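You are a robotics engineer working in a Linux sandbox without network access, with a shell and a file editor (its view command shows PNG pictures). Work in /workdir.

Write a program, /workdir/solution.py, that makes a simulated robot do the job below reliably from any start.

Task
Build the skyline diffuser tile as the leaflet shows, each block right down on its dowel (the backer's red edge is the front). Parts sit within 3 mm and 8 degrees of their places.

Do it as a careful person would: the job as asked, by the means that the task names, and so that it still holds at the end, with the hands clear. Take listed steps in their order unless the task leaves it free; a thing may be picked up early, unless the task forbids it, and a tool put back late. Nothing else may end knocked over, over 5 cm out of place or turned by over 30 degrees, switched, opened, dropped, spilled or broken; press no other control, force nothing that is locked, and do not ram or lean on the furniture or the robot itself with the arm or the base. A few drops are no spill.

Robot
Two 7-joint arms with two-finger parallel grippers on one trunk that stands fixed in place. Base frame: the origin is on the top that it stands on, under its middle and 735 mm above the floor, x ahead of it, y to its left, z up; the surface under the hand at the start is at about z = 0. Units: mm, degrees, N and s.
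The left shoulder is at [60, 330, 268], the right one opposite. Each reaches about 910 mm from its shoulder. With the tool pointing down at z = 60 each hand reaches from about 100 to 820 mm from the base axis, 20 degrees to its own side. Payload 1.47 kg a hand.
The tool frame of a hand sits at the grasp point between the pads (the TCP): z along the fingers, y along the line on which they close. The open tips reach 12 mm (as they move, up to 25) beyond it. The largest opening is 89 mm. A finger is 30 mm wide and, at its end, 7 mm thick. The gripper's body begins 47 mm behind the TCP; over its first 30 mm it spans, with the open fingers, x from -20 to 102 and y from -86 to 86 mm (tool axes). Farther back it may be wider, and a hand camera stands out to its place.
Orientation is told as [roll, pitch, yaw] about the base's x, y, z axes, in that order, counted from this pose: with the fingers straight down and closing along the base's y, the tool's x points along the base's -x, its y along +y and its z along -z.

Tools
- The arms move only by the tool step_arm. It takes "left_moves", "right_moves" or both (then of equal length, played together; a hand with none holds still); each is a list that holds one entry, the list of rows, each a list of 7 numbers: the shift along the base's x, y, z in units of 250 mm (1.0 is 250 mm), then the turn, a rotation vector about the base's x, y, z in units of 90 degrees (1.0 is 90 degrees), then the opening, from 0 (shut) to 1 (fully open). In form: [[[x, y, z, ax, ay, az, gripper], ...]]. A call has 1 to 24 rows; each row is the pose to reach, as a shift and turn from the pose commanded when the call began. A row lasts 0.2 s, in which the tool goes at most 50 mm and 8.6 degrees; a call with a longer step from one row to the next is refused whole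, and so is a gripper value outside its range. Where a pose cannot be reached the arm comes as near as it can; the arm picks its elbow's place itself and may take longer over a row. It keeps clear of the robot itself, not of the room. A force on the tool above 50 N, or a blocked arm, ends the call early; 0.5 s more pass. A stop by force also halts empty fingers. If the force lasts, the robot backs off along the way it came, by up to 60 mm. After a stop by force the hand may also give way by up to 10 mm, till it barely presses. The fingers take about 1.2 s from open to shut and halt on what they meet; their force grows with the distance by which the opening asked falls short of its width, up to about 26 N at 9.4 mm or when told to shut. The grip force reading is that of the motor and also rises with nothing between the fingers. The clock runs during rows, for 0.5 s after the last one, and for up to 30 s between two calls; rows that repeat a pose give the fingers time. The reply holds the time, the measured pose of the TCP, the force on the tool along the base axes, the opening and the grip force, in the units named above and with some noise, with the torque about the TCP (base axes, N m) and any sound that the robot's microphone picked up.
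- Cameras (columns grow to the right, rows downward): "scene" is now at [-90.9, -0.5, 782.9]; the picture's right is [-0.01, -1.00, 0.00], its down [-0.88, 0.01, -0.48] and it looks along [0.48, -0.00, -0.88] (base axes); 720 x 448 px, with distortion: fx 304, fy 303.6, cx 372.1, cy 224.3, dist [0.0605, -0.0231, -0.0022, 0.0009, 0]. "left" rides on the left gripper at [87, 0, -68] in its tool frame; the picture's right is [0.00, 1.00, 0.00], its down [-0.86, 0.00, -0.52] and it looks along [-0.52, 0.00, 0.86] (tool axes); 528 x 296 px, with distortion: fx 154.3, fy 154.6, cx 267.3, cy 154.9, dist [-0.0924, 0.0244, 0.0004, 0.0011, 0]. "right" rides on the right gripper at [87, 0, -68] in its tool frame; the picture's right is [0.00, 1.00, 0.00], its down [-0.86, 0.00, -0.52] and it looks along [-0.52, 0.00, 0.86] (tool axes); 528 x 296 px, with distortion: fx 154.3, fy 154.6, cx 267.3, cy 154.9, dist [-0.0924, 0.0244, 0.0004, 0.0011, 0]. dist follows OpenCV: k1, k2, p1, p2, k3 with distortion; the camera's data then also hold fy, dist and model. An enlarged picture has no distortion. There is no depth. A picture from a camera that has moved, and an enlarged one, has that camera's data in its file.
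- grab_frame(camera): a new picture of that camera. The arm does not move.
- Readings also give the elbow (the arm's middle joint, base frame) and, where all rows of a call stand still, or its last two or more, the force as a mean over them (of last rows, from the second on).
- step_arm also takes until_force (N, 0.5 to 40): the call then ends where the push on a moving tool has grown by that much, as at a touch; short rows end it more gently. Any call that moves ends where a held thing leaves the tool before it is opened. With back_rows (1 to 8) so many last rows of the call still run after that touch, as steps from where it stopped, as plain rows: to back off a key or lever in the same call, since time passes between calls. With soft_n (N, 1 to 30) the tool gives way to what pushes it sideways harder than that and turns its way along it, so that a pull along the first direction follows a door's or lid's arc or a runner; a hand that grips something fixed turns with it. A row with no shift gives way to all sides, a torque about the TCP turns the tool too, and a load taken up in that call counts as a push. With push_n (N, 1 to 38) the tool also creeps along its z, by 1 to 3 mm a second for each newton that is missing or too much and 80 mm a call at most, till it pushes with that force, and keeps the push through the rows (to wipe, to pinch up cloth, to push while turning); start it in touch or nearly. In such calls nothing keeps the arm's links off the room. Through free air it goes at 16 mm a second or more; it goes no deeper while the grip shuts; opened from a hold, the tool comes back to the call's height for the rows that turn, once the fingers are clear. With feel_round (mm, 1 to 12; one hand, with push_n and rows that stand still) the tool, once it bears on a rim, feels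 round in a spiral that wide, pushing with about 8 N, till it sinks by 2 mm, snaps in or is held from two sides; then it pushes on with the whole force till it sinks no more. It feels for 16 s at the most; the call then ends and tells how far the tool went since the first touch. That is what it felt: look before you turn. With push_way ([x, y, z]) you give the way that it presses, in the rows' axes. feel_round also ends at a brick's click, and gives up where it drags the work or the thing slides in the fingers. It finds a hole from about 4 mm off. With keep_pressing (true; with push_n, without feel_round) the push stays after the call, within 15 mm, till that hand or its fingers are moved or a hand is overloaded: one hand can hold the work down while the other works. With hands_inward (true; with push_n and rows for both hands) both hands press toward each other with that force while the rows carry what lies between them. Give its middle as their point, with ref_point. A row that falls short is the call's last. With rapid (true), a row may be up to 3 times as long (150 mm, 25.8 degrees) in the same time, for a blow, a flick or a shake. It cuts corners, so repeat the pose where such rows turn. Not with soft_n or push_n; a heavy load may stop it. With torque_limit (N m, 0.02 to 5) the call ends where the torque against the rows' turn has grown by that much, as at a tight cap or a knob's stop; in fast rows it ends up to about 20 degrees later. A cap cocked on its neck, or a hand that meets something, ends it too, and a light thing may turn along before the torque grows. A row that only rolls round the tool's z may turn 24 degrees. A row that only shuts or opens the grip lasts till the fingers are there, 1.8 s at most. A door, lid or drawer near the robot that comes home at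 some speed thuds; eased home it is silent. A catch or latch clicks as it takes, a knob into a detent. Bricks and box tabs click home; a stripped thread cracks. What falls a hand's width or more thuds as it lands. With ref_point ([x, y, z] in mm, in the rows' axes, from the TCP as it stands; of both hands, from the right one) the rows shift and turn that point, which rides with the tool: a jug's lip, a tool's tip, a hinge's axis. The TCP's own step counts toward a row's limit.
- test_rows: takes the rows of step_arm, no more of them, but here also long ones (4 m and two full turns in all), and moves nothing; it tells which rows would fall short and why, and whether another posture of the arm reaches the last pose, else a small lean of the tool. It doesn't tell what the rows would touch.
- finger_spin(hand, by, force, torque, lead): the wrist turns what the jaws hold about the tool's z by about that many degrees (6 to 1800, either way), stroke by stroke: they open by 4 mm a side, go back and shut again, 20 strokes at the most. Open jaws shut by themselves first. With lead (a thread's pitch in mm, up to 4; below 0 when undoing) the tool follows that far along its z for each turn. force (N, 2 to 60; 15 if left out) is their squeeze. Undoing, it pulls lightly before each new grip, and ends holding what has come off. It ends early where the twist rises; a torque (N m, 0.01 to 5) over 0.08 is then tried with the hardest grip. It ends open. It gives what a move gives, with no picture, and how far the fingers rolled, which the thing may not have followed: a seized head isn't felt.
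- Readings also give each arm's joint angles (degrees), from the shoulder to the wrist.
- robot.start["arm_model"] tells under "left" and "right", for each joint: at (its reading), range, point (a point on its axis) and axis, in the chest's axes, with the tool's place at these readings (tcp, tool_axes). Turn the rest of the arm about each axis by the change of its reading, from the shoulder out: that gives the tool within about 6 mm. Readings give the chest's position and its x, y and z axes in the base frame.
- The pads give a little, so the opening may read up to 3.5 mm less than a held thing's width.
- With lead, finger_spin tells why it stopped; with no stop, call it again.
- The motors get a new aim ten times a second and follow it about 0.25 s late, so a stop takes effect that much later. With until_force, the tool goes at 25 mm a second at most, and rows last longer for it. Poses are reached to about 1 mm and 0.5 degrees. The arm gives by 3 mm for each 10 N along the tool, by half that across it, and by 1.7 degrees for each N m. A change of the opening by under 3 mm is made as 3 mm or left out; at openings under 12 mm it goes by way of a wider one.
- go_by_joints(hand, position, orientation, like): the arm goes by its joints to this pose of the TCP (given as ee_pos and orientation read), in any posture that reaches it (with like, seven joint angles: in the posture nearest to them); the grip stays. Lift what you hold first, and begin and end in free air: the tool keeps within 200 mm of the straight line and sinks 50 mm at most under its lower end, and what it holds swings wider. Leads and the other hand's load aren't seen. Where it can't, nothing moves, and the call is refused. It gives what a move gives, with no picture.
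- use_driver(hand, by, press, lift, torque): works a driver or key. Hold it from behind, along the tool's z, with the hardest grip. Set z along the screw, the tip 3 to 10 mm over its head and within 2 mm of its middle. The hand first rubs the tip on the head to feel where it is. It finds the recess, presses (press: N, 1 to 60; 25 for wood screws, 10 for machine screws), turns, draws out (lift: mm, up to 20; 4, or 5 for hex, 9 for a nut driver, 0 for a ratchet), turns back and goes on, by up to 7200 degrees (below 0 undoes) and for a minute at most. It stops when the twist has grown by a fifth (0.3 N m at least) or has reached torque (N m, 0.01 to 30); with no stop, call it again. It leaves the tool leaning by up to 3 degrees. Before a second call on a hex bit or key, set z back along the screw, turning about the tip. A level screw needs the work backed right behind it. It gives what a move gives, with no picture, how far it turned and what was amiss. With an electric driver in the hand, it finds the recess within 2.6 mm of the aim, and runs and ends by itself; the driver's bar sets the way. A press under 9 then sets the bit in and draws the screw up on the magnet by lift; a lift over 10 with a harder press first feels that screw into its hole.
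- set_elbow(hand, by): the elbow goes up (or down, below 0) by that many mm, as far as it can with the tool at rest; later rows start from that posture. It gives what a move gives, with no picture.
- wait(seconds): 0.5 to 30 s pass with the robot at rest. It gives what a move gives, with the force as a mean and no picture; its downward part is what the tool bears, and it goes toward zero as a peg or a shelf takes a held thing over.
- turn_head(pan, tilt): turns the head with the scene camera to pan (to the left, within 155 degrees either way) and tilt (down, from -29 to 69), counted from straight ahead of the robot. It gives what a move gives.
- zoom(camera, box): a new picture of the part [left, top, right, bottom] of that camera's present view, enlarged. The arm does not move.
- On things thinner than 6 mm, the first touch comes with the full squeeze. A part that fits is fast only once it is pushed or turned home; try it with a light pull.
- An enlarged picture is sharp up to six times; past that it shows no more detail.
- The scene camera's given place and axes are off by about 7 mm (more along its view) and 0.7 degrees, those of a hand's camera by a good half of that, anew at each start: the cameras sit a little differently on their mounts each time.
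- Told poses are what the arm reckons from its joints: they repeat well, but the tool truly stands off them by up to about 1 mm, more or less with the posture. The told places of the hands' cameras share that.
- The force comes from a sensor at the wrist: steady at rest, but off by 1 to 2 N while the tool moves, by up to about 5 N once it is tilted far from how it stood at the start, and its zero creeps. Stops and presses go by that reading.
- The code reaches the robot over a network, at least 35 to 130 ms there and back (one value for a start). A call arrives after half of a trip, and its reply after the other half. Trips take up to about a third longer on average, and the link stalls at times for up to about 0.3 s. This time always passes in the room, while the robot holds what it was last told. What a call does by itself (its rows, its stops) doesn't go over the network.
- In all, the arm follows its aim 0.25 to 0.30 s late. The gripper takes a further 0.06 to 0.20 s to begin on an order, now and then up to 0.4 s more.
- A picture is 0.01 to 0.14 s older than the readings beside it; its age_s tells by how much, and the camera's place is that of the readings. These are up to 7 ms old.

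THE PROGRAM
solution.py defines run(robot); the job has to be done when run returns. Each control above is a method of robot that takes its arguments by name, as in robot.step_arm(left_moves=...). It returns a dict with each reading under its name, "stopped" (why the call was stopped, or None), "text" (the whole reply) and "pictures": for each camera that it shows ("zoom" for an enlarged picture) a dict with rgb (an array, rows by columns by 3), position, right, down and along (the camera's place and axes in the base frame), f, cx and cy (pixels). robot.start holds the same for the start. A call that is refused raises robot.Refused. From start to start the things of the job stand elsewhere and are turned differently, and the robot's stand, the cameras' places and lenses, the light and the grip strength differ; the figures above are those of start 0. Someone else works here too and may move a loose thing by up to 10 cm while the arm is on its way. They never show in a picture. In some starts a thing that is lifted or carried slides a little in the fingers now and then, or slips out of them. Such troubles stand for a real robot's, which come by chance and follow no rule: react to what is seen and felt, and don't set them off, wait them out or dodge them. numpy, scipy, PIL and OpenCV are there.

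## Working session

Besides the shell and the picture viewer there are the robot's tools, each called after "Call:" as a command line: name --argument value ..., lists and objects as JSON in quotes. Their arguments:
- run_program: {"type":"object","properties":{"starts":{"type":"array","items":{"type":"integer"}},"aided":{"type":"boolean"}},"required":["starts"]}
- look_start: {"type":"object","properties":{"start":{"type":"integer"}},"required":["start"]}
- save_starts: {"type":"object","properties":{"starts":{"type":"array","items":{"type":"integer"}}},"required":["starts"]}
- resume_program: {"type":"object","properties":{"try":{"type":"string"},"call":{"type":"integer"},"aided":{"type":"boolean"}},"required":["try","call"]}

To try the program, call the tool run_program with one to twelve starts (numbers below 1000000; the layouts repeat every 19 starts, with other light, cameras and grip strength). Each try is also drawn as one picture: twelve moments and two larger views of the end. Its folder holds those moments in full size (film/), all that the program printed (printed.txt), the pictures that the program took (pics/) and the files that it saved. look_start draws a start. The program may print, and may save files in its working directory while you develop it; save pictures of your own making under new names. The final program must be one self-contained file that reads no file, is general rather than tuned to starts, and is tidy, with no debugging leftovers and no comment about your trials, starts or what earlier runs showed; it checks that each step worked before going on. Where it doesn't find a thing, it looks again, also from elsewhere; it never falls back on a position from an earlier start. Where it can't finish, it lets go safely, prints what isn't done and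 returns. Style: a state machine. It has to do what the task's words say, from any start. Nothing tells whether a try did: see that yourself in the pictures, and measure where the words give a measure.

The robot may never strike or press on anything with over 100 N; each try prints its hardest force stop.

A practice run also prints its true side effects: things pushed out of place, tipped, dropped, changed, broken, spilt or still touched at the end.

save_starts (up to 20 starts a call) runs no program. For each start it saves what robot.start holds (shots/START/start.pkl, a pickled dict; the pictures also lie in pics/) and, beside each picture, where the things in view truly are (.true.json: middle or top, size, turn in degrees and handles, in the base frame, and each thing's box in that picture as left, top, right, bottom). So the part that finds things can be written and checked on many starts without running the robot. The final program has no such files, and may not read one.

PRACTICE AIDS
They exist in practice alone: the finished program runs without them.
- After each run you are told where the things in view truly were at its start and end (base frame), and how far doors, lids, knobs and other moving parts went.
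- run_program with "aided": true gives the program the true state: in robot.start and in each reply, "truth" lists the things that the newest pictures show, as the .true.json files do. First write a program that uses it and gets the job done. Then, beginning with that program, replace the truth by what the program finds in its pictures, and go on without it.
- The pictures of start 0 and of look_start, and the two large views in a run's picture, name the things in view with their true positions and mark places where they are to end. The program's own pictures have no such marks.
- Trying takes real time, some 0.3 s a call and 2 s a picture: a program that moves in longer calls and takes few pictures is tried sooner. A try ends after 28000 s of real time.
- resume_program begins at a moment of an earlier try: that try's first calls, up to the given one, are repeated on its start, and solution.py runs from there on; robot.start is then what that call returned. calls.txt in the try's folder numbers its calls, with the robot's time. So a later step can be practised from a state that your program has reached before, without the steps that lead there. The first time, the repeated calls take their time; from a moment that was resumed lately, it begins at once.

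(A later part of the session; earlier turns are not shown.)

View /workdir/runs/028_start244/film.png

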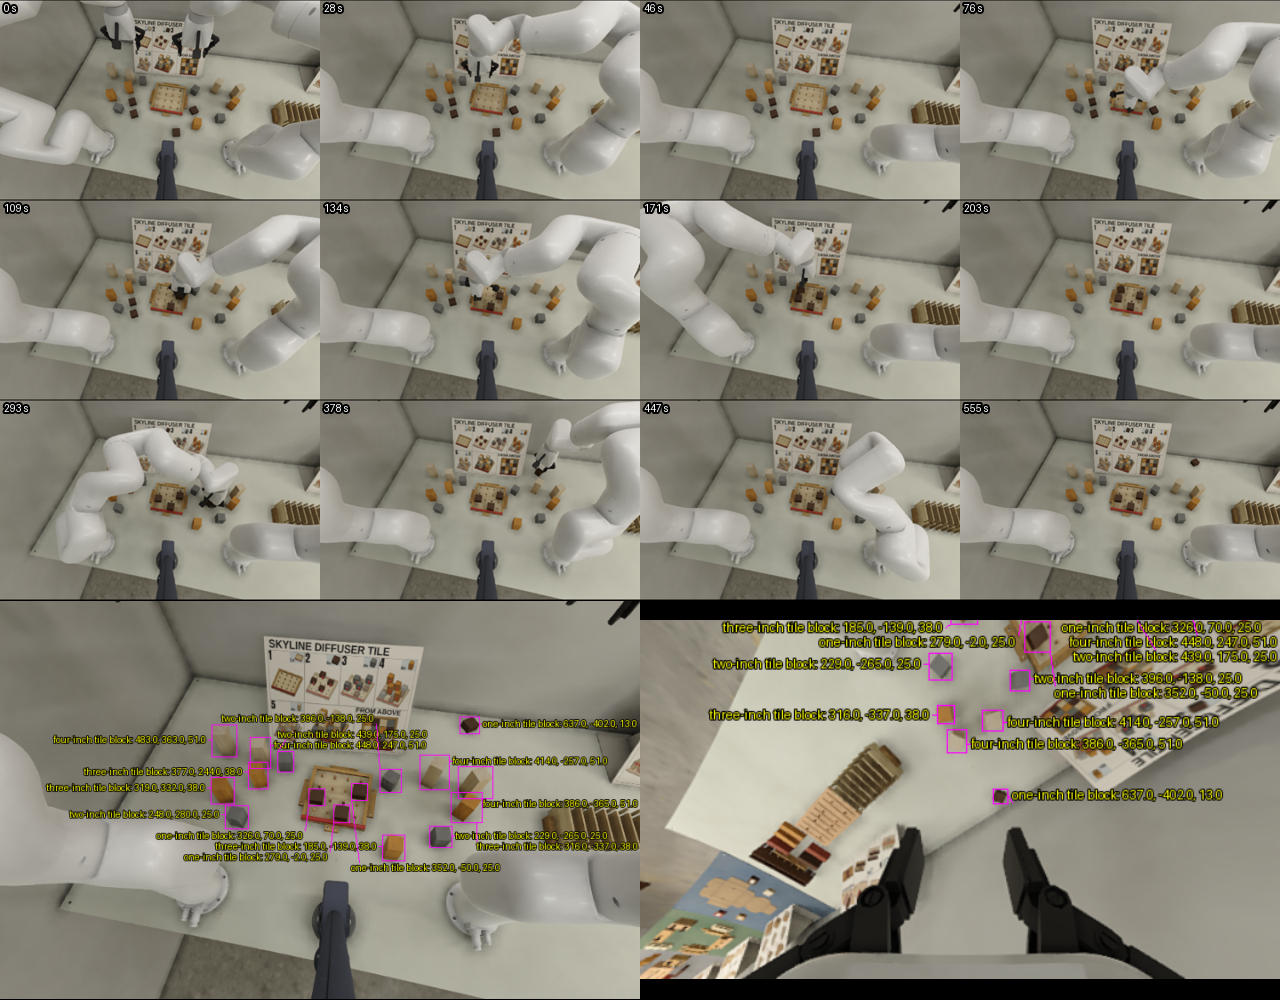

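```bash
cd /workdir/dev; ls; cat mk.sh; wc -l p*.py; cat p6_*.py
```

```text
bak
base.py
base2.py
calls.py
e1.py
e2.py
ed.py
exp.sh
final_021.py
kin.py
lib.py
m1.py
m2.py
m3.py
m4.py
m5.py
m6.py
m7.py
mk.sh
mkres.py
mont.py
p0.npy
p1_geo.py
p2_see.py
p3_leaflet.py
p4_arm.py
p5_bench.py
p6_plan.py
p7_job.py
so.py
t1.py
t10.py
t11.py
t12.py
t13.py
t14.py
t15.py
t16.py
t17.py
t18.py
t19.py
t2.py
t3.py
t4.py
t5.py
t6.py
t7.py
t8.py
t9.py
tail.py
u1.py
u2.py
u3.py
u4.py
u5.py
u6.py
u7.py
v1.py
v10.py
v11.py
v12.py
v13.py
v14.py
v15.py
v16.py
v17.py
v18.py
v19.py
v2.py
v20.py
v21.py
v22.py
v23.py
v24.py
v25.py
v26.py
v27.py
v28.py
v3.py
v4.py
v5.py
v6.py
v7.py
v8.py
v9.py
#!/bin/bash
cd /workdir/dev
if [ "$1" = final ]; then cat p[0-9]_*.py > ../solution.py; else cat p[0-9]_*.py tail.py > ../solution.py; fi
python3 -c "import ast;ast.parse(open('../solution.py').read())"; python3 -m pyflakes ../solution.py 2>/dev/null | head; wc -l ../solution.py
  246 p1_geo.py
  495 p2_see.py
   69 p3_leaflet.py
  208 p4_arm.py
  148 p5_bench.py
  308 p6_plan.py
  428 p7_job.py
 1902 total


# ---------------------------------------------------------------- planning a pick and its placing

LOOK_Z = 300.0  # of the TCP while a hand looks down or goes by its joints
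RELEASE_OPENING = SIDE + 7
CARRY_GAP = 16.0
ELBOW_ROOM = 480.0  # to the left of the backer's middle, where the table meets a wall
FOOT_ROOM = 195.0  # from the axis of an arm's foot to a hand that looks down
LEANS = range(-165, 181, 15)


@dataclass(frozen=True, eq=False)
class Grasp:
    pose: Pose  # of the tool in the block's axes
    opening: float
    cost: float


@dataclass(frozen=True, eq=False)
class Move:
    """One block's way from where it is to its goal."""
    arm: Arm
    twist: float
    block: Box
    grasp: Grasp  # None if the block is dragged
    way_in: list  # tool poses: looking down at the block, over it, near it, round it
    route: list  # tool poses from there to over the goal
    goal: Box
    cost: float
    slanted: bool = False  # the block is first drawn out along the way in

    @property
    def tool(self):
        return self.way_in[-1]


@functools.lru_cache
def grasps(kind, lean):
    """Grips across a block by a tool that leans so far from the block's axis, the best first."""
    block, axes = Box.block(kind, Pose.level(0, 0, 0)), turn("y", lean) @ DOWN
    pad = lattice(np.arange(-13.5, 15, 3), [0], FINGERTIP - np.arange(1.5, 21, 3))
    body = hand_points(SIDE)[hand_points(SIDE)[:, 2] < -45]
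    depths = np.r_[-1, 4, 11, np.arange(LENGTHS[kind] - 4, 14, -12)]
    found = []
    for aside, depth in itertools.product((0, 8, -8, 15, -15), depths):
        pose = Pose([aside, 0, block.half[2] - depth] - (FINGERTIP - 10) * axes[:, 2], axes)
        hold = (block.distance(pose @ pad) < 0).mean()
        if hold > 0.4 and block.distance(pose @ body).min() > 6:
            cost = 4.2 * (1 - hold) + abs(aside) / 15 + max(depth - 11, 0) / 30
            found += [Grasp(pose, 52, cost), Grasp(pose, 45, cost + 1.5)]
    return sorted(found, key=lambda grasp: grasp.cost)


def clearance(points, obstacles, enough=12.0):
    """The least distance of the points from the table and the obstacles, up to what is enough."""
    low, high = points.min(0), points.max(0)
    enough = min(enough, low[2])
    for box in obstacles:
        if enough > 0 and (box.bounds[0] < high + enough).all() and (box.bounds[1] > low - enough).all():
            enough = min(enough, box.distance(points).min())
    return enough


def quarter_turns(block):
    return [block.nudged(0, 0, 0, 0, 0, yaw) for yaw in (0, 90, 180, 270)]


def lie_alike(a, b, reach):
    return apart(a, b) < reach and a.pose.R[:, 2] @ b.pose.R[:, 2] > 0.95


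def squared(held):
    """A block in the tool frame once the closing pads have centred it and turned it flat against them."""
    flat = Rotation.align_vectors([[0, 1, 0]], [held.pose.R[:, 1]])[0].as_matrix() @ held.pose.R
    return replace(held, pose=Pose(held.pose.p * [1, 0, 1], flat))


def tilt_cost(axes):
    """Grows as a tool with these axes leans; infinite where it leans too far."""
    tilt = np.degrees(np.arccos(np.clip(-axes[2, 2], -1, 1)))
    return tilt / 12 + tilt ** 2 / 600 if tilt < 63 and abs(axes[2, 1]) < 0.72 else np.inf


def way_in(block, tool, obstacles, slanted=False):
    """Tool poses from the look at a block down to the grip. The last stretch runs along the pads.

    It is as steep as can be; slanted, it follows the leaning fingers, which takes them in under an overhang.
    """
    closing = tool.R[:, 1]
    look = tool_down(*block.pose.p[:2], LOOK_Z, np.degrees(np.arctan2(-closing[0], closing[1])))
    for foot in (box for box in obstacles if isinstance(box, Pillar) and box.top > LOOK_Z):
        away = (look.p - foot.pose.p) * [1, 1, 0]
        look = look.shifted(unit(away) * max(FOOT_ROOM - np.linalg.norm(away), 0))
    near = tool.shifted(-60 * tool.R[:, 2] if slanted else 35 * unit(UP - closing[2] * closing))
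    tops = max(box.top for box in [block, *obstacles] if box.kind >= 0 and apart(box, block) < 200)
    lowest = (near @ hand_points(SIDE))[:, 2].min()
    return [look, near.shifted(UP * max(tops + 20 - lowest, 0)), near, tool]


def way_is_clear(way, points, obstacles, gap):
    return all(clearance(pose @ points, obstacles) >= gap for pose in along(way, 25, 15))


class Planner:
    def __init__(self, bench, arms):
        self.bench, self.arms = bench, arms
        self.failures = []  # moves whose grip did not work out
        self.laid = []  # blocks as they have been laid down on the way to standing

    def has_failed(self, arm, twist, tool):
        return any(arm is move.arm and twist == move.twist and np.linalg.norm(tool.p - move.tool.p) < 15
                   and np.linalg.norm(turn_between(tool.R, move.tool.R)) < 8 for move in self.failures)

    def lookout(self, point, heading, distance):
        """An arm and a tool pose whose camera looks at the point along this heading, from so far; or None."""
        obstacles = self.bench.obstacles()
        for off, arm in itertools.product((0, 20, -20), sorted(self.arms, key=lambda arm: -arm.side * point[1])):
            place = point + turn("z", heading + off)[:, 0] * (arm.mount.p[0] - distance)
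            tool = tool_down(*place[:2], LOOK_Z, heading + off)
            joints = arm.posture(tool)
            if (self.swings_clear(arm, arm.home_joints, joints) and self.has_room(arm, joints, obstacles)
                    and clearance(tool @ hand_points(FULL_OPENING), obstacles) > 10):
                return arm, tool

    def swings_clear(self, arm, start, end):
        """Whether the elbow keeps off the wall while the arm goes from one posture to another by its joints."""
        limit = self.bench.backer.pose.p[1] + ELBOW_ROOM + 10 if self.bench.backer else np.inf
        return end is not None and all(arm.chain.limbs(joints)[0, 1] < limit
                                       for joints in np.linspace(start, end, 7)[1:])

    def has_room(self, arm, joints, obstacles):
        """Whether the forearm is clear of the wall, the trunk and what stands on the table."""
        limbs = arm.chain.limbs(joints)
        return (limbs[0, 1] < self.bench.backer.pose.p[1] + ELBOW_ROOM and np.hypot(*limbs.T[:2]).min() > 110
                and clearance(limbs, [box for box in obstacles if box not in self.bench.arm_feet], 60) == 60)

    def follow(self, arm, joints, poses, obstacles):
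        """The joint angles after straight moves through the poses; None if the arm would bind or hit something."""
        for pose in along(poses, 60, 20):
            joints = arm.chain.solve(pose, joints)
            if not arm.chain.within_limits(joints) or not self.has_room(arm, joints, obstacles):
                return None
        return joints

    def awkwardness(self, arm, tool, joints):
        """Grows as the hand or the elbow reaches far out, and as the arm is stretched or folded."""
        middle = self.bench.backer.pose.p
        hand, elbow = tool @ hand_points(SIDE)[::7] - middle, arm.chain.limbs(joints)[0] - middle
        beyond = [np.abs(hand[:, 1]).max() - 430, hand[:, 0].max() - 250, 2 * (elbow[1] - ELBOW_ROOM + 40),
                  2 * (90 - joints[3]), 4 * (joints[3] - 163), -arm.side * tool.p[1] / 4]
        return np.maximum(beyond, 0).sum() / 15

    def route(self, arm, joints, held, start, end, obstacles):
        """Tool poses that lift a held block (in the tool frame) clear, take it across and end over `end`; or None."""
        load = np.vstack([hand_points(SIDE)[::7], held.skin(20)])
        hang = max(pose.p[2] - (pose @ load)[:, 2].min() for pose in [start, *along([start, end], 1000, 10)])
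        least = max(start.p[2] + 15, end.p[2] + 15, hang + (max(LENGTHS) if self.bench.missing() > 1 else 0) + 20)
        halfway = start.toward(end, 0.5).R
        for corner in ([], [[end.p[0], start.p[1], 0]], [[start.p[0], end.p[1], 0]]):
            stops = [start, *[Pose(np.array(place), halfway) for place in corner], end]
            path = along(stops, 25, 8)
            heights = (z for z in np.arange(least, hang + 200, 13)
                       if all(clearance(pose.at_height(z) @ load, obstacles, CARRY_GAP) == CARRY_GAP for pose in path))
            for z in itertools.islice(heights, 0, 5, 4):
                route = [pose.at_height(z) for pose in stops]
                if self.follow(arm, joints, [start, *route, end], obstacles) is not None:
                    return route

    def ends(self, held, start, goals, obstacles):
        """The goals where the hand has room to let go, each after its cost and the tool's pose; the easiest first."""
        ends = [(goal.pose @ held.pose.inverse, goal) for goal in goals]
        ends = [(tilt_cost(end.R) + np.linalg.norm(turn_between(start.R, end.R)) / 90
                 + np.linalg.norm(end.p - start.p) / 200, end, goal)
                for end, goal in ends if tilt_cost(end.R) < np.inf and clearance(end @ hand_points(SIDE), []) > 3]
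        for cost, end, goal in sorted(ends, key=lambda entry: entry[0]):
            if clearance(end @ hand_points(RELEASE_OPENING), obstacles) > 1.5:
                yield cost, end, goal

    def best_goal(self, arm, joints, held, start, goals, obstacles):
        """The goal that the held block is brought to most easily, with its route and its cost; or None."""
        for cost, end, goal in itertools.islice(self.ends(held, start, goals, obstacles), 12):
            route = self.route(arm, joints, held, start, end, obstacles)
            if route:
                return goal, route, cost

    def grips(self, block, goals, obstacles, like):
        """For each side from which the hand can take the block, the best grasp that suits one of the goals."""
        sides = [(tilt_cost(turned.pose.R @ turn("y", lean) @ DOWN), turned, lean)
                 for turned in quarter_turns(block) for lean in LEANS]
        for cost, turned, lean in sorted((side for side in sides if side[0] < np.inf), key=lambda side: side[0]):
            axes = turn("y", lean) @ DOWN
            facing = [goal for goal in goals if tilt_cost(goal.pose.R @ axes) < np.inf]
            if not facing or (like and np.linalg.norm(turn_between(turned.pose.R @ axes, like.tool.R)) > 20):
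                continue
            for grasp in grasps(block.kind, lean):
                tool = turned.pose @ grasp.pose
                gap = clearance(tool @ hand_points(grasp.opening), obstacles)
                if gap > 3.5 and any(self.ends(replace(turned, pose=grasp.pose.inverse), tool, facing, obstacles)):
                    yield cost, cost + grasp.cost + (12 - gap) ** 2 / 12, turned, grasp
                    break

    def postures(self, way, obstacles, like=None):
        """Each arm and twist with which the tool can come down this way, and the joint angles at its end."""
        choices = [(like.arm, like.twist)] if like else [(arm, twist) for arm in self.arms for twist in arm.twists]
        for arm, twist in choices:
            if self.has_failed(arm, twist, way[-1]) or (twist and np.linalg.norm((way[-1].p - arm.shoulder)[:2]) > 220):
                continue
            joints = arm.posture(way[0], twist)
            if self.swings_clear(arm, arm.home_joints, joints):
                joints = self.follow(arm, joints, way, obstacles)
                if joints is not None:
                    yield arm, twist, joints

    def move(self, block, goals, like=None, without=None):
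        """The easiest way of taking a block to one of the goals, or None; with `like`, from nearly the same side."""
        obstacles, best = self.bench.obstacles(block, without), None
        goals = [turned for goal in goals for turned in quarter_turns(goal)]
        for least, grip_cost, turned, grasp in self.grips(block, goals, obstacles, like):
            if best and least >= best.cost - 3:
                break
            tool, held = turned.pose @ grasp.pose, replace(turned, pose=grasp.pose.inverse)
            hand = hand_points(grasp.opening)
            slanted = not way_is_clear(way_in(block, tool, obstacles), hand, obstacles, 3)
            way = way_in(block, tool, obstacles, slanted)
            if slanted and not (way_is_clear(way, hand, obstacles, 3)
                                and way_is_clear(way[::-1], held.skin(15), obstacles, 1)):
                continue
            start = way[-2] if slanted else tool
            for arm, twist, joints in self.postures(way, obstacles, like):
                cost = grip_cost + abs(twist) / 15 + 10 * slanted + self.awkwardness(arm, tool, joints)
                if not best or cost < best.cost - 1:
                    goal, route, more = self.best_goal(arm, joints, held, start, goals, obstacles) or (None, None, 0)
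                    if goal and (not best or cost + more < best.cost):
                        best = Move(arm, twist, turned, grasp, way, route, goal, cost + more, slanted)
        return best

    def move_aside(self, block, away_from=()):
        """A move that stands the block on open table, or else lays it down, best so that it can then be stood up."""
        bench = self.bench
        move = self.move(block, bench.free_spots(block, away_from))
        if move or block.upright:
            return move
        goals = [goal for goal in bench.free_spots(block, away_from, lying=True)
                 if not any(lie_alike(goal, other, 40) for other in [block, *self.laid])]
        moves = []
        while len(moves) < 10 and (move := self.move(block, goals)):
            moves.append(move)
            if self.move(move.goal, bench.free_spots(block), without=block):
                moves = [move]
                break
            goals = [goal for goal in goals if not lie_alike(goal, move.goal, 150)]
        if moves:
            move = max(moves, key=lambda move: apart(move.goal, block))
            self.laid.append(move.goal)
            return move

    def can_take(self, block, without=None):
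        """Whether a hand could take the block away, be it only to lay it down."""
        return self.move(block, self.bench.free_spots(block, lying=not block.upright), without=without) is not None

    def make_room(self, wanted, others):
        """A move that takes away one of the others, which keep the hands from the wanted block."""
        near = sorted((block for block in others if 0 < apart(block, wanted) < 150), key=lambda b: apart(b, wanted))
        nearest = [block for block in near if block in self.bench.loose and apart(block, wanted) < 90]
        in_the_way = itertools.chain((block for block in near if self.can_take(wanted, without=block)), nearest)
        return next(filter(None, (self.move_aside(block, [wanted]) for block in in_the_way)), None)

    def drag(self, block):
        """A move without a grasp: the shut fingers bear on a low block and draw it toward more room."""
        if block.top > SIDE + 14:
            return None
        obstacles, skin = self.bench.obstacles(block), block.grown(-8).skin(15)
        touch = block.pose.p + 200 * UP * (1 - block.entry(block.pose.p + 200 * UP, block.pose.p))
        options = []
        for heading in range(0, 360, 10):
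            for length in range(20, 181, 20):
                shift = length * turn("z", heading)[:, 0]
                room = min(box.distance(skin + shift).min() for box in obstacles)
                if room < 0:
                    break
                options += [(min(room, 80) - length / 8, shift)] if length > 40 else []
        for _, shift in sorted(options, key=lambda option: -option[0])[:30:3]:
            for lean, yaw in itertools.product((0, 20, -20), range(0, 360, 15)):
                axes = turn("z", yaw) @ turn("y", lean) @ DOWN
                way = way_in(block, Pose(touch - FINGERTIP * axes[:, 2], axes), obstacles)
                end = way[-1].shifted(shift)
                if way_is_clear([*way, end], hand_points(0), obstacles, 4):
                    for arm, twist, joints in self.postures(way, obstacles):
                        if self.follow(arm, joints, [way[-1], end], obstacles) is not None:
                            return Move(arm, twist, block, None, way, [end], block.carried(Pose.level(*shift)), 0)

    def next_move(self, busy_arm):
        """Clear away what fell on or by the tile; then a block of the present step goes to its seat, or toward it."""
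        bench = self.bench
        for block in bench.loose:
            gap = bench.backer.distance(block.skin(15) * [1, 1, 0]).min()
            if gap < (1 if block.upright else 70):
                move = (self.move_aside(block) or self.make_room(block, bench.loose) or self.drag(block)
                        or gap < 1 and self.make_room(block, bench.placed.values()))
                if move:
                    return move
        blocks = bench.of_kind(bench.step)
        direct = filter(None, (self.move(block, bench.seats(block.kind)) for block in blocks if block.upright))
        move = min(direct, key=lambda move: move.cost + 2 * (move.arm is not busy_arm), default=None)
        for block in blocks:
            move = move or self.move_aside(block) or self.make_room(block, bench.loose)
        return move or next(filter(None, map(self.drag, blocks)), None)
```

```bash
cd /workdir/dev; cat p5_*.py p7_*.py
```

```text
# ---------------------------------------------------------------- what is known of the table

TRUNK = [Pillar(Pose.level(0, 0, 30), (110, 110, 60)), box_between((-60, -25, 0), (28, 25, 300))]
WORK_AREA = (-600, 355, -535, 570)  # from the backer's middle; beyond it are walls and other kits
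BACK_WALL = box_between((385, -999, 0), (999, 999, 999))  # in the backer's axes, with a margin


class Bench:
    """The backer, the leaflet with its plan, the blocks that are set and those that are still loose."""

    def __init__(self, arms):
        self.arm_feet = [Pillar(Pose.level(*arm.shoulder[:2], 165), (130, 130, 330)) for arm in arms]
        self.backer = self.leaflet = self.plan = None
        self.placed, self.loose = {}, []
        self.taken_spots = []  # of the table, where a block was to be set down but met something
        self.dropped = {}  # for the kind of a dropped block, how many will be known once it is found

    @property
    def furniture(self):
        return [*(stand_of(self.leaflet) if self.leaflet else []), *TRUNK, *self.arm_feet]

    @property
    def fixed(self):
        return [self.backer, *self.furniture, *self.placed.values()]

    @property
    def backer_parts(self):
        """The plate and the four rims, each with the kind of block that it is coloured like."""
        edge, frame = BACKER_SIZE[0] / 2, self.backer.pose.at_height(0)
        rim = box_between((edge - 8, -edge, 0), (edge, edge, BACKER_SIZE[2]), ORANGE)
        parts = [rim.carried(Pose.level(0, 0, 0, yaw)) for yaw in (0, 90, 180, 270)]
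        return [part.carried(frame) for part in (*parts, box_between((-edge, -edge, 0), (edge, edge, PLATE_Z), PALE))]

    def obstacles(self, *but):
        """All that a hand has to keep clear of."""
        frame, (right, left) = self.backer.pose.at_height(0), WORK_AREA[2:]
        sides = box_between((-999, left, 0), (999, 999, 999)), box_between((-999, -999, 0), (999, right, 280))
        limits = [BACK_WALL.carried(frame), *(box.carried(Pose.level(*frame.p)) for box in sides)]
        dowels = [Pillar(seated(self.backer, cell, BROWN).pose.at_height(DOWEL_TOP_Z / 2), (8, 8, DOWEL_TOP_Z))
                  for cell in CELLS if cell not in self.placed]
        return [box for box in self.fixed + self.loose + dowels + limits if box not in but]

    def clipped(self, area):
        """The part of an area in which a block of this kit can be."""
        limits = np.repeat(self.backer.pose.p[:2], 2) + WORK_AREA + [20, -20, 20, -20]
        return np.clip(area, limits[[0, 0, 2, 2]], limits[[1, 1, 3, 3]])

    def of_kind(self, kind):
        return [block for block in self.loose if block.kind == kind]

    def open_cells(self, kind):
        return [cell for cell in CELLS if self.plan[cell] == kind and cell not in self.placed]

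    def seats(self, kind):
        """The open seats for this kind that no loose block lies over."""
        seats = [seated(self.backer, cell, kind) for cell in self.open_cells(kind)]
        return [seat for seat in seats if not any(overlap(seat.grown((6, 6, 200)), block) for block in self.loose)]

    def cell_under(self, block):
        """The cell that a block stands on; None if it is elsewhere."""
        return next((cell for cell in CELLS if apart(seated(self.backer, cell, BROWN), block) < 10), None)

    @property
    def step(self):
        """The kind of block that the leaflet asks for now; None when the tile is full."""
        return next((kind for kind in range(4) if self.open_cells(kind)), None)

    def known(self, kind):
        return sum(block.kind == kind for block in [*self.loose, *self.placed.values()])

    def missing(self, *kinds):
        """How many blocks of these kinds are neither set nor known to lie anywhere."""
        return sum(max(0, max(4, self.dropped.get(kind, 0)) - self.known(kind)) for kind in kinds or range(4))

    def take(self, block):
        """Forget a block where it is, be it loose or set."""
        self.loose = [other for other in self.loose if not overlap(other, block)]
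        self.placed = {cell: other for cell, other in self.placed.items() if not overlap(other, block)}

    def add(self, block):
        """Note a block: as set if it sits right in one of its seats, else as loose."""
        cell = self.cell_under(block)
        seat = cell in self.open_cells(block.kind) and seated(self.backer, cell, block.kind)
        if seat and np.abs(seat.distance(block.corners)).max() < 3:
            self.placed[cell] = seat
        else:
            self.loose.append(block)

    def update(self, views, area):
        """Take in what the views show of the loose blocks in the area; returns those that they show."""
        known = [block for block in self.loose if inside(area, block)]
        found = [block for block, score in find_blocks(views, self.clipped(area), self.fixed, known)
                 if score > 0.72 or any(old.kind == block.kind and overlap(old, block) for old in known)]
        unseen = [old for old in self.loose if not any(overlap(old, block) for block in found)]
        gone = [old for old in unseen if old in known and share_shown(views, old, self.fixed + found) > 0.8
                and (len(views) > 1 or colour_share(views, old) < 0.5)]
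        self.loose = found + [old for old in unseen if old not in gone]
        return found

    def add_fallen(self, views, area):
        """Look in the views for the missing blocks, however they lie; returns those that are found."""
        found = []
        for kind in range(4):
            while self.missing(kind):
                known = [*self.backer_parts, *self.furniture, *self.placed.values(), *self.loose]
                block = find_fallen(views, kind, known, self.clipped(area))
                if not block:
                    break
                self.add(block)
                found.append(block)
        return [block for block in found if block in self.loose]

    def looks_set(self, views, cell):
        """Whether the views show nothing amiss with the block of this cell."""
        seat = self.placed[cell]
        others = [box.grown(-0.5) for box in self.placed.values() if box is not seat]
        top = seat.pose @ lattice((-12, 0, 12), (-12, 0, 12), [seat.half[2]])
        right = np.concatenate([view.colours(top)[view.sees(top, others), seat.kind] for view in views])
        block, support = fit_box(views, seat, (3, 2, 1), (0.7, 0.7, 4, 0, 0, 3), others)
        return len(right) < 9 or (right.mean() > 0.2 and (support < 0.8 or block.bottom < PLATE_Z + 10))

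    def search_places(self, first):
        """Places that together cover the table, from this one outward."""
        places = lattice((130, 320, 500), self.backer.pose.p[1] + np.array([-340, -115, 115, 340]), [0])
        return [first * [1, 1, 0], *sorted(places, key=lambda place: np.linalg.norm(place - first))]

    def free_spots(self, block, away_from=(), lying=False):
        """The block in a few poses at each of a few spots of open table, the best spots first."""
        x, y = self.backer.pose.p[:2]
        spots = lattice(np.arange(145, x + 230, 25), np.arange(y - 400, y + 401, 25), [10])
        others = [box for box in self.fixed + self.loose + self.taken_spots if box is not block]
        room = np.min([box.distance(spots) for box in others] + [self.backer.distance(spots) - 15]
                      + [box.distance(spots) - 50 for box in away_from]
                      + [box.distance(spots) - 110 for box in self.arm_feet], axis=0)
        merit = np.minimum(room, 90) - np.linalg.norm(spots - block.pose.p, axis=1) / 10
        merit[room < (max(25 + block.half[2], 45) if lying else 45)] = -np.inf
        poses = []
        for _ in range(4 if block.upright else 8):
            if np.isfinite(merit.max()):
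                spot = spots[merit.argmax(), :2]
                merit[np.linalg.norm(spots[:, :2] - spot, axis=1) < 60] = -np.inf
                if lying:
                    poses += [Pose.level(*spot, SIDE / 2, yaw).nudged([0, 0, 0, 0, 90, 0]) for yaw in range(0, 360, 45)]
                else:
                    poses += [Pose.level(*spot, block.half[2], yaw) for yaw in (0, 30, 60)]
        return [Box.block(block.kind, pose) for pose in poses]


# ---------------------------------------------------------------- the job

MOST_STEPS = 500


class State(enum.Enum):
    FIND_BACKER = enum.auto()
    CALIBRATE = enum.auto()
    READ_PLAN = enum.auto()
    SURVEY = enum.auto()
    SEARCH = enum.auto()
    CHOOSE = enum.auto()
    APPROACH = enum.auto()
    GRIP = enum.auto()
    CARRY = enum.auto()
    REROUTE = enum.auto()
    AIM = enum.auto()
    SEAT = enum.auto()
    SET_DOWN = enum.auto()
    RELEASE = enum.auto()
    DRAG = enum.auto()
    LOST = enum.auto()
    INSPECT = enum.auto()
    GIVE_UP = enum.auto()
    DONE = enum.auto()


class Job:
    """Each state is the method of its name, which returns the next state."""

    def __init__(self, robot):
        self.link = Link(robot)
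        self.arms = [Arm(self.link, "left"), Arm(self.link, "right")]
        self.bench = Bench(self.arms)
        self.planner = Planner(self.bench, self.arms)
        self.scene_error = np.zeros(6)
        self.clue = np.array([130.0, 0.0, 0.0])  # where a missing block is looked for first
        self.unfound = 0  # blocks that the last search did not find
        self.move = None  # the move under way
        self.held = None  # its block in the tool frame
        self.down = None  # the tool pose at which that block is right down
        self.tries = collections.Counter()
        self.problem = "there were too many setbacks"

    def run(self):
        state = State.FIND_BACKER
        try:
            for _ in range(MOST_STEPS):
                state = getattr(self, state.name.lower())()
                if state is State.DONE:
                    return
        except Exception as error:  # whatever it is, the hands still have to let go safely
            self.problem = f"the step {state.name} failed with {error!r}"
        self.give_up()

    # ---- helpers

    def stop(self, problem):
        self.problem = problem
        return State.GIVE_UP

    def may_try(self, what, times):
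        self.tries[what] += 1
        return self.tries[what] <= times

    def go(self, arm, pose, twist=0):
        """Take one hand to a pose high over the table while the other is parked; tells whether it got there."""
        if pose is not arm.home and not self.park(self.arms[arm is self.arms[0]]):
            return False
        if arm.pose.p[2] < LOOK_Z - 60:
            arm.move(arm.commanded.at_height(LOOK_Z))
        joints = arm.read("joint angles")
        direct = abs(joints[4] - twist) < 90 and self.planner.swings_clear(arm, joints, arm.posture(pose, twist))
        return (direct or pose is arm.home or self.park(arm)) and arm.travel(pose, twist)

    def park(self, *arms):
        return all([arm.is_at(arm.home) or self.go(arm, arm.home) for arm in arms or self.arms])

    def scene_picture(self, points):
        return self.link.zoom("scene", camera_pose(self.link.start["pictures"]["scene"]), points)

    def looks(self, point, headings, distance, corners):
        """Views by the hands' cameras of what lies between the corners, along each heading that can be had."""
        for heading in headings:
            lookout = self.planner.lookout(point, heading, distance)
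            if lookout and self.go(*lookout):
                yield lookout[0].view(corners)

    def pictures_of_the_middle(self):
        yield self.scene_picture(lattice((100, 520), (-300, 300), (0,)))
        for x, y, arm in itertools.product((330, 420), (0, 120), self.arms):
            if self.go(arm, tool_down(x, arm.side * y, LOOK_Z, 30 * arm.side)):
                yield arm.picture(area_corners(area_round(arm.pose.p, 220), 0))

    def views_behind_the_backer(self):
        middle = self.bench.backer.pose.p
        self.park()
        scene = View(self.scene_picture(middle + lattice((130, 380), (-380, 320), (0, 200))), self.scene_error)
        yield scene
        plans = [leaflet_at(*guess).pose @ PLAN_MIDDLE for guess in leaflet_guesses(scene, self.bench.backer)[:1]]
        for plan in [*plans, *(middle + lattice([210], (-200, 0, 200), [50]))]:
            yield from self.looks(plan, (20, -20), 130, plan + lattice((-110, 110), (-200, 280), (-50, 100)))

    def examine(self, block):
        """Look at the ends of a fallen block to see which of them has the hole."""
        for end in sorted((1, -1), key=lambda end: -end * block.pose.R[2, 2]):
            axis = end * block.pose.R[:, 2]
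            heading = np.degrees(np.arctan2(-axis[1], -axis[0]))
            for view in self.looks(block.pose.p, heading + np.array([0, 35, -35]), 120 + 200 * np.hypot(*axis[:2]),
                                   block.grown(25).corners):
                behind = [box for box in self.bench.fixed + self.bench.loose if box is not block]
                seen, _ = fit_box([view], block, (3, 2, 1), (2, 2, 1, 1, 1, 2), behind)
                turned = right_way_round(view, seen, behind)
                if turned:
                    flipped = turned.pose.R[:, 2] @ block.pose.R[:, 2] < 0
                    return block.nudged(0, 0, 0, 0, 180 * flipped, 0)
        return block

    def give_up_grip(self):
        """Note that this grip did not work out, and take the hand back up."""
        move, arm = self.move, self.move.arm
        self.planner.failures.append(move)
        if arm.pose.p[2] < move.way_in[1].p[2] - 3:
            arm.move(*[pose for pose in move.way_in[2::-1] if pose.p[2] > arm.pose.p[2]], step=12.0)
        return State.APPROACH

    # ---- states: getting to know the table

    def find_backer(self):
        """Look for the backer with the scene camera, then with the hands' cameras."""
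        if not self.park():
            return self.stop("the hands could not be moved out of the way")
        self.bench.backer = next(filter(None, map(find_backer, self.pictures_of_the_middle())), None)
        return State.CALIBRATE if self.bench.backer else self.stop("the backer was not found")

    def calibrate(self):
        """Each hand looks at the backer from several sides, which tells how its camera sits."""
        bench = self.bench
        for arm in self.arms:
            pictures = []
            for yaw, aside, z in ((0, 50, 180), (0, -50, 180), (90, 50, 240), (90, -50, 180), (180, 0, 180)):
                spot = Pose.level(*bench.backer.pose.p, arm.side * yaw) @ [40, aside, 0]
                pose = tool_down(*spot[:2], z, arm.side * yaw)
                if arm.travel(pose) if pictures else self.go(arm, pose):
                    pictures.append(arm.picture(bench.backer.grown((20, 20, 0)).corners))
            backer, error, support = calibrate(pictures, bench.backer, 12, 4) if len(pictures) > 2 else (None, None, 0)
            if support < 0.75:
                return (State.FIND_BACKER if self.may_try("calibrate", 2) else
                        self.stop(f"the {arm.name} hand's camera does not make out the backer"))
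            bench.backer, arm.backer, arm.mount_error = backer, backer, error
        self.park()
        picture = self.scene_picture(bench.backer.grown((120, 160, 0)).corners)
        _, error, support = calibrate([picture], bench.backer, 0.01, 7)
        self.scene_error = error * (support > 0.6)
        return State.READ_PLAN

    def read_plan(self):
        """Read from the leaflet which kind of block goes on which dowel."""
        for view in self.views_behind_the_backer():
            found = read_leaflet(view, self.bench.backer)
            if found:
                self.bench.leaflet, self.bench.plan = found
                return State.SURVEY
        return self.stop("the leaflet could not be read")

    def survey(self):
        """Find the loose blocks with the scene camera, half of the table at a time."""
        self.park()
        for area in ((0, 640, -50, 540), (0, 640, -540, 50)):
            near, far = sorted(area[2:], key=abs)
            points = [[0, near, 0], [0, 0.75 * far, 0], [620, far, 100], [620, near, 100]]
            self.bench.update([View(self.scene_picture(points), self.scene_error)], area)
        return State.CHOOSE

    def search(self):
        """Look at one place after another from several sides till no block is missing."""
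        bench = self.bench
        for place in bench.search_places(self.clue):
            area = area_round(place, 135)
            views = list(self.looks(place, 45 + 20 * self.tries["search"] + np.arange(0, 360, 90), 190,
                                    area_corners(area_round(place, 120), 80)))
            if len(views) > 1:
                bench.update(views, area)
                for block in bench.add_fallen(views, area):
                    bench.loose[bench.loose.index(block)] = self.examine(block)
            if not bench.missing():
                break
        bench.dropped.clear()
        self.unfound = bench.missing()
        return State.CHOOSE

    def choose(self):
        """Decide on the next move, once all blocks are accounted for."""
        bench, kind = self.bench, self.bench.step
        if kind is None:
            return State.INSPECT
        self.unfound = min(self.unfound, bench.missing())
        if bench.missing() > self.unfound:
            return State.SEARCH
        if not bench.of_kind(kind):
            return State.SEARCH if self.may_try("search", 2) else self.stop(f"a {KINDS[kind]} block was not found")
        move = self.planner.next_move(self.move and self.move.arm)
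        if move:
            self.move = move
            bench.take(move.block)
            bench.loose.append(move.block)
            return State.APPROACH if move.grasp else State.DRAG
        if not self.may_try("search", 3):
            return self.stop(f"the hands cannot get at a {KINDS[kind]} block")
        self.planner.failures.clear()
        self.clue = bench.of_kind(kind)[0].pose.p
        bench.loose = [block for block in bench.loose if block.kind != kind]
        return State.SEARCH

    # ---- states: moving a block

    def approach(self):
        """Go over the block and look at it and its neighbours anew."""
        bench, move, arm = self.bench, self.move, self.move.arm
        if not self.go(arm, move.way_in[0], move.twist):
            self.planner.failures.append(move)
            return State.CHOOSE
        self.clue = move.block.pose.p
        view = arm.view(area_corners(area_round(self.clue, 105), 60))
        found = bench.update([view], area_round(self.clue, 125))
        block = next((block for block in found if block.kind == move.block.kind and overlap(block, move.block)), None)
        if block is None:
            self.planner.failures.append(move)
            bench.loose = [other for other in bench.loose if other is not move.block]
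            return State.CHOOSE
        turned = abs(block.pose.R[2, 2]) > 0.8 and right_way_round(view, block, bench.obstacles(block)) or block
        bench.loose[bench.loose.index(block)] = turned
        goals = bench.seats(block.kind) if bench.cell_under(move.goal) else [move.goal]
        again = self.planner.move(turned, goals, like=move)
        if again is None:
            self.planner.failures.append(move)
            return State.CHOOSE
        bench.loose[bench.loose.index(turned)] = again.block
        self.move = again
        return State.GRIP

    def grip(self):
        """Come down round the block, see that it is still there, and shut the fingers on it."""
        bench, move, arm = self.bench, self.move, self.move.arm
        _, over, near, tool = move.way_in
        if not arm.can_follow([over, near, tool, *move.route, move.goal.pose @ move.grasp.pose]):
            self.planner.failures.append(move)
            return State.CHOOSE
        arm.opening = move.grasp.opening
        if not (arm.move(over) and arm.move(near, tool, step=5.0, until_force=6)):
            return self.give_up_grip()
        view = arm.view(move.block.grown(15).corners)
        block, support = fit_box([view], move.block, (4, 2, 1), LEVEL, bench.obstacles(move.block))
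        if support < 0.42 or np.linalg.norm(block.pose.p - move.block.pose.p) > 5:
            return self.give_up_grip()
        arm.set_opening(0)
        bench.take(move.block)
        if not arm.holds_block:
            arm.set_opening(move.grasp.opening)
            return self.give_up_grip()
        self.held = squared(block.carried(arm.pose.inverse))
        self.tries["seat"] = self.tries["reroute"] = 0
        if move.slanted:
            arm.move(tool.shifted(UP * 4), near, step=5.0)
        return State.CARRY

    def carry(self):
        """Lift the block clear and take it over its goal."""
        move, arm = self.move, self.move.arm
        end = move.goal.pose @ self.held.pose.inverse
        route = self.planner.route(arm, arm.read("joint angles"), self.held, arm.commanded, end, self.bench.obstacles())
        arrived = arm.move(arm.commanded.shifted(UP * 10), step=5.0) and arm.move(*route or move.route)
        if not arm.holds_block:
            return State.LOST
        return State.AIM if arrived else State.REROUTE

    def reroute(self):
        """The held block cannot go where it was meant to: choose open table for it instead."""
        bench, arm = self.bench, self.move.arm
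        block, obstacles = self.held.carried(arm.pose), bench.obstacles()
        for lying in (False, True) if self.may_try("reroute", 4) else ():
            goals = [goal for spot in bench.free_spots(block, lying=lying) for goal in quarter_turns(spot)]
            found = self.planner.best_goal(arm, arm.read("joint angles"), self.held, arm.commanded, goals, obstacles)
            if found:
                self.move = replace(self.move, goal=found[0], route=found[1])
                return State.CARRY
        return self.stop("there is no way to a place for the block in the hand")

    def aim(self):
        """Hold the block just over what lies below, and see how it sits in the hand and over the tile."""
        bench, move, arm = self.bench, self.move, self.move.arm
        goal, cell = move.goal.pose, bench.cell_under(move.goal)
        tops = [block.top for block in bench.placed.values() if apart(block, move.goal) < 60]
        rise = UP * (max([DOWEL_TOP_Z, *tops]) + 12 - move.goal.bottom)
        if cell:
            arm.feel_down((goal @ self.held.pose.inverse).p[2] + rise[2], step=5.0)
        if not arm.holds_block:
            return State.LOST
        block = self.held.carried(arm.pose)
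        view = arm.view(np.vstack([block.grown(12).corners, area_corners(area_round(goal.p, 55), 20)]))
        block = fit_held(view, block)
        self.held = squared(block.carried(arm.pose.inverse))
        if cell:
            view.covers.append(block.grown(1.5))
            tile, share = fit_tile(view, arm.backer, [seated(arm.backer, at, bench.plan[at]) for at in bench.placed])
            goal = (tile if share > 0.5 else arm.backer).pose @ bench.backer.pose.inverse @ goal
        tool = goal @ self.held.pose.inverse
        over = tool.at_height(max(tool.p[2] + rise[2], arm.commanded.p[2]))
        if np.linalg.norm(turn_between(arm.pose.R, tool.R)) > 0.6:
            arm.move(over)
        foot = [0, 0, 10 - self.held.half[2]]
        self.down = Pose(goal @ foot - arm.pose.R @ (self.held.pose @ foot), arm.commanded.R)
        arm.move(self.down.at_height(over.p[2] - 3))
        return State.SEAT if cell else State.SET_DOWN

    def seat(self):
        """Lower the block till it is right down; where it catches, let it give way or move it off the catch."""
        arm, floor, nudge = self.move.arm, self.down.p[2], np.zeros(3)
        for _ in range(6):
            free = arm.feel_down(floor - 5)
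            caught = arm.pose.p[2] - floor
            if free or not arm.holds_block:
                break
            if caught < 1.5:
                return State.RELEASE
            catch = arm.press(9 if caught > 8 else 16, self.held.carried(arm.pose).bottom)
            height = arm.pose.p[2] - floor
            if arm.holds_block and height < (2 if caught > 8 else 4):
                return State.RELEASE
            if height > caught - 3:
                nudge -= 0.9 * unit(catch)
                if np.linalg.norm(nudge) > 2 or not arm.back_off(13):
                    break
                arm.move(self.down.shifted(nudge).at_height(arm.pose.p[2]))
        if not arm.holds_block:
            return State.LOST
        arm.back_off(max(self.move.route[-1].p[2] - arm.pose.p[2], 13))
        return State.CARRY if self.may_try("seat", 2) else State.REROUTE

    def set_down(self):
        """Lower the block till it meets the table."""
        arm = self.move.arm
        arm.feel_down(self.down.p[2] - 10, step=4.0)
        if not arm.holds_block:
            return State.LOST
        if arm.pose.p[2] < self.down.p[2] + 22 or self.tries["reroute"] > 2:
            return State.RELEASE
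        self.bench.taken_spots.append(self.move.goal)
        return State.REROUTE

    def release(self):
        """Open the fingers a little and draw them up and away."""
        arm = self.move.arm
        arm.set_opening(RELEASE_OPENING)
        if arm.read("gripper_width") < SIDE + 3:
            return self.stop("the fingers do not open")
        self.held = None
        self.bench.add(self.move.goal)
        if not arm.back_off(35):
            return self.stop("the hand does not come away from a block")
        return State.CHOOSE

    def drag(self):
        """Touch the block from above with shut fingers and draw it along under a light push."""
        move, arm = self.move, self.move.arm
        (look, over, near, tool), end = move.way_in, move.route[-1]
        self.planner.failures.append(move)
        if not (self.go(arm, look, move.twist) and arm.can_follow([over, near, tool, end])):
            return State.CHOOSE
        if not self.may_try("drag", 8):
            return self.stop(f"a {KINDS[move.block.kind]} block cannot be drawn clear")
        arm.set_opening(0)
        if arm.move(over) and not arm.feel_down(tool.p[2] - 8) and arm.pose.p[2] < tool.p[2] + 12:
            z = arm.pose.p[2] - 2
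            arm.move(tool.at_height(z), end.at_height(z), step=10.0, until_force=20)
        arm.back_off(20)
        self.bench.take(move.block)
        return State.LOST

    def lost(self):
        """The block has left the hand; it will be looked for under where the hand is."""
        bench, arm, kind = self.bench, self.move.arm, self.move.block.kind
        bench.dropped[kind] = bench.known(kind) + 1
        self.held, self.clue = None, arm.pose.p
        arm.set_opening(RELEASE_OPENING)
        arm.back_off(35)
        return State.CHOOSE

    # ---- states: the end

    def inspect(self):
        """Look at the full tile; what seems amiss is looked at from other sides before it is done anew."""
        bench, doubtful = self.bench, CELLS
        tile = bench.backer.grown((0, 0, max(LENGTHS))).corners.clip([-np.inf, -np.inf, 0])
        for headings, distance in (((45, 135, 225), 70), ((0, 90, 180, 270), 120)):
            views = list(self.looks(bench.backer.pose.p, headings, distance, tile))
            doubtful = [cell for cell in doubtful if not views or not bench.looks_set(views, cell)]
            if not doubtful:
                if not self.park():
                    return self.stop("a hand is not back at its rest")
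                print("The tile is built: all sixteen blocks are down on their dowels.")
                return State.DONE
        if not views or not self.may_try("inspect", 2):
            return self.stop(f"the blocks at (row, column) {doubtful} are not seen to be right down")
        self.clue = bench.placed[doubtful[0]].pose.p
        for cell in doubtful:
            del bench.placed[cell]
        return State.CHOOSE

    def give_up(self):
        """Put down what is in the hand, take the hands away and tell what is left to do."""
        if self.held:
            arm = self.move.arm
            arm.feel_down(arm.pose.p[2] - self.held.carried(arm.pose).bottom - 5, step=4.0)
            arm.set_opening(RELEASE_OPENING)
            arm.back_off(35)
        self.park()
        left = [f"{len(self.bench.open_cells(kind))} {name}" for kind, name in enumerate(KINDS)
                if self.bench.plan and self.bench.open_cells(kind)]
        print(f"Not finished: {self.problem}. Blocks still to set: "
              f"{', '.join(left) or ('none' if self.bench.plan else 'all')}.")
        return State.DONE


def run(robot):
    Job(robot).run()
```

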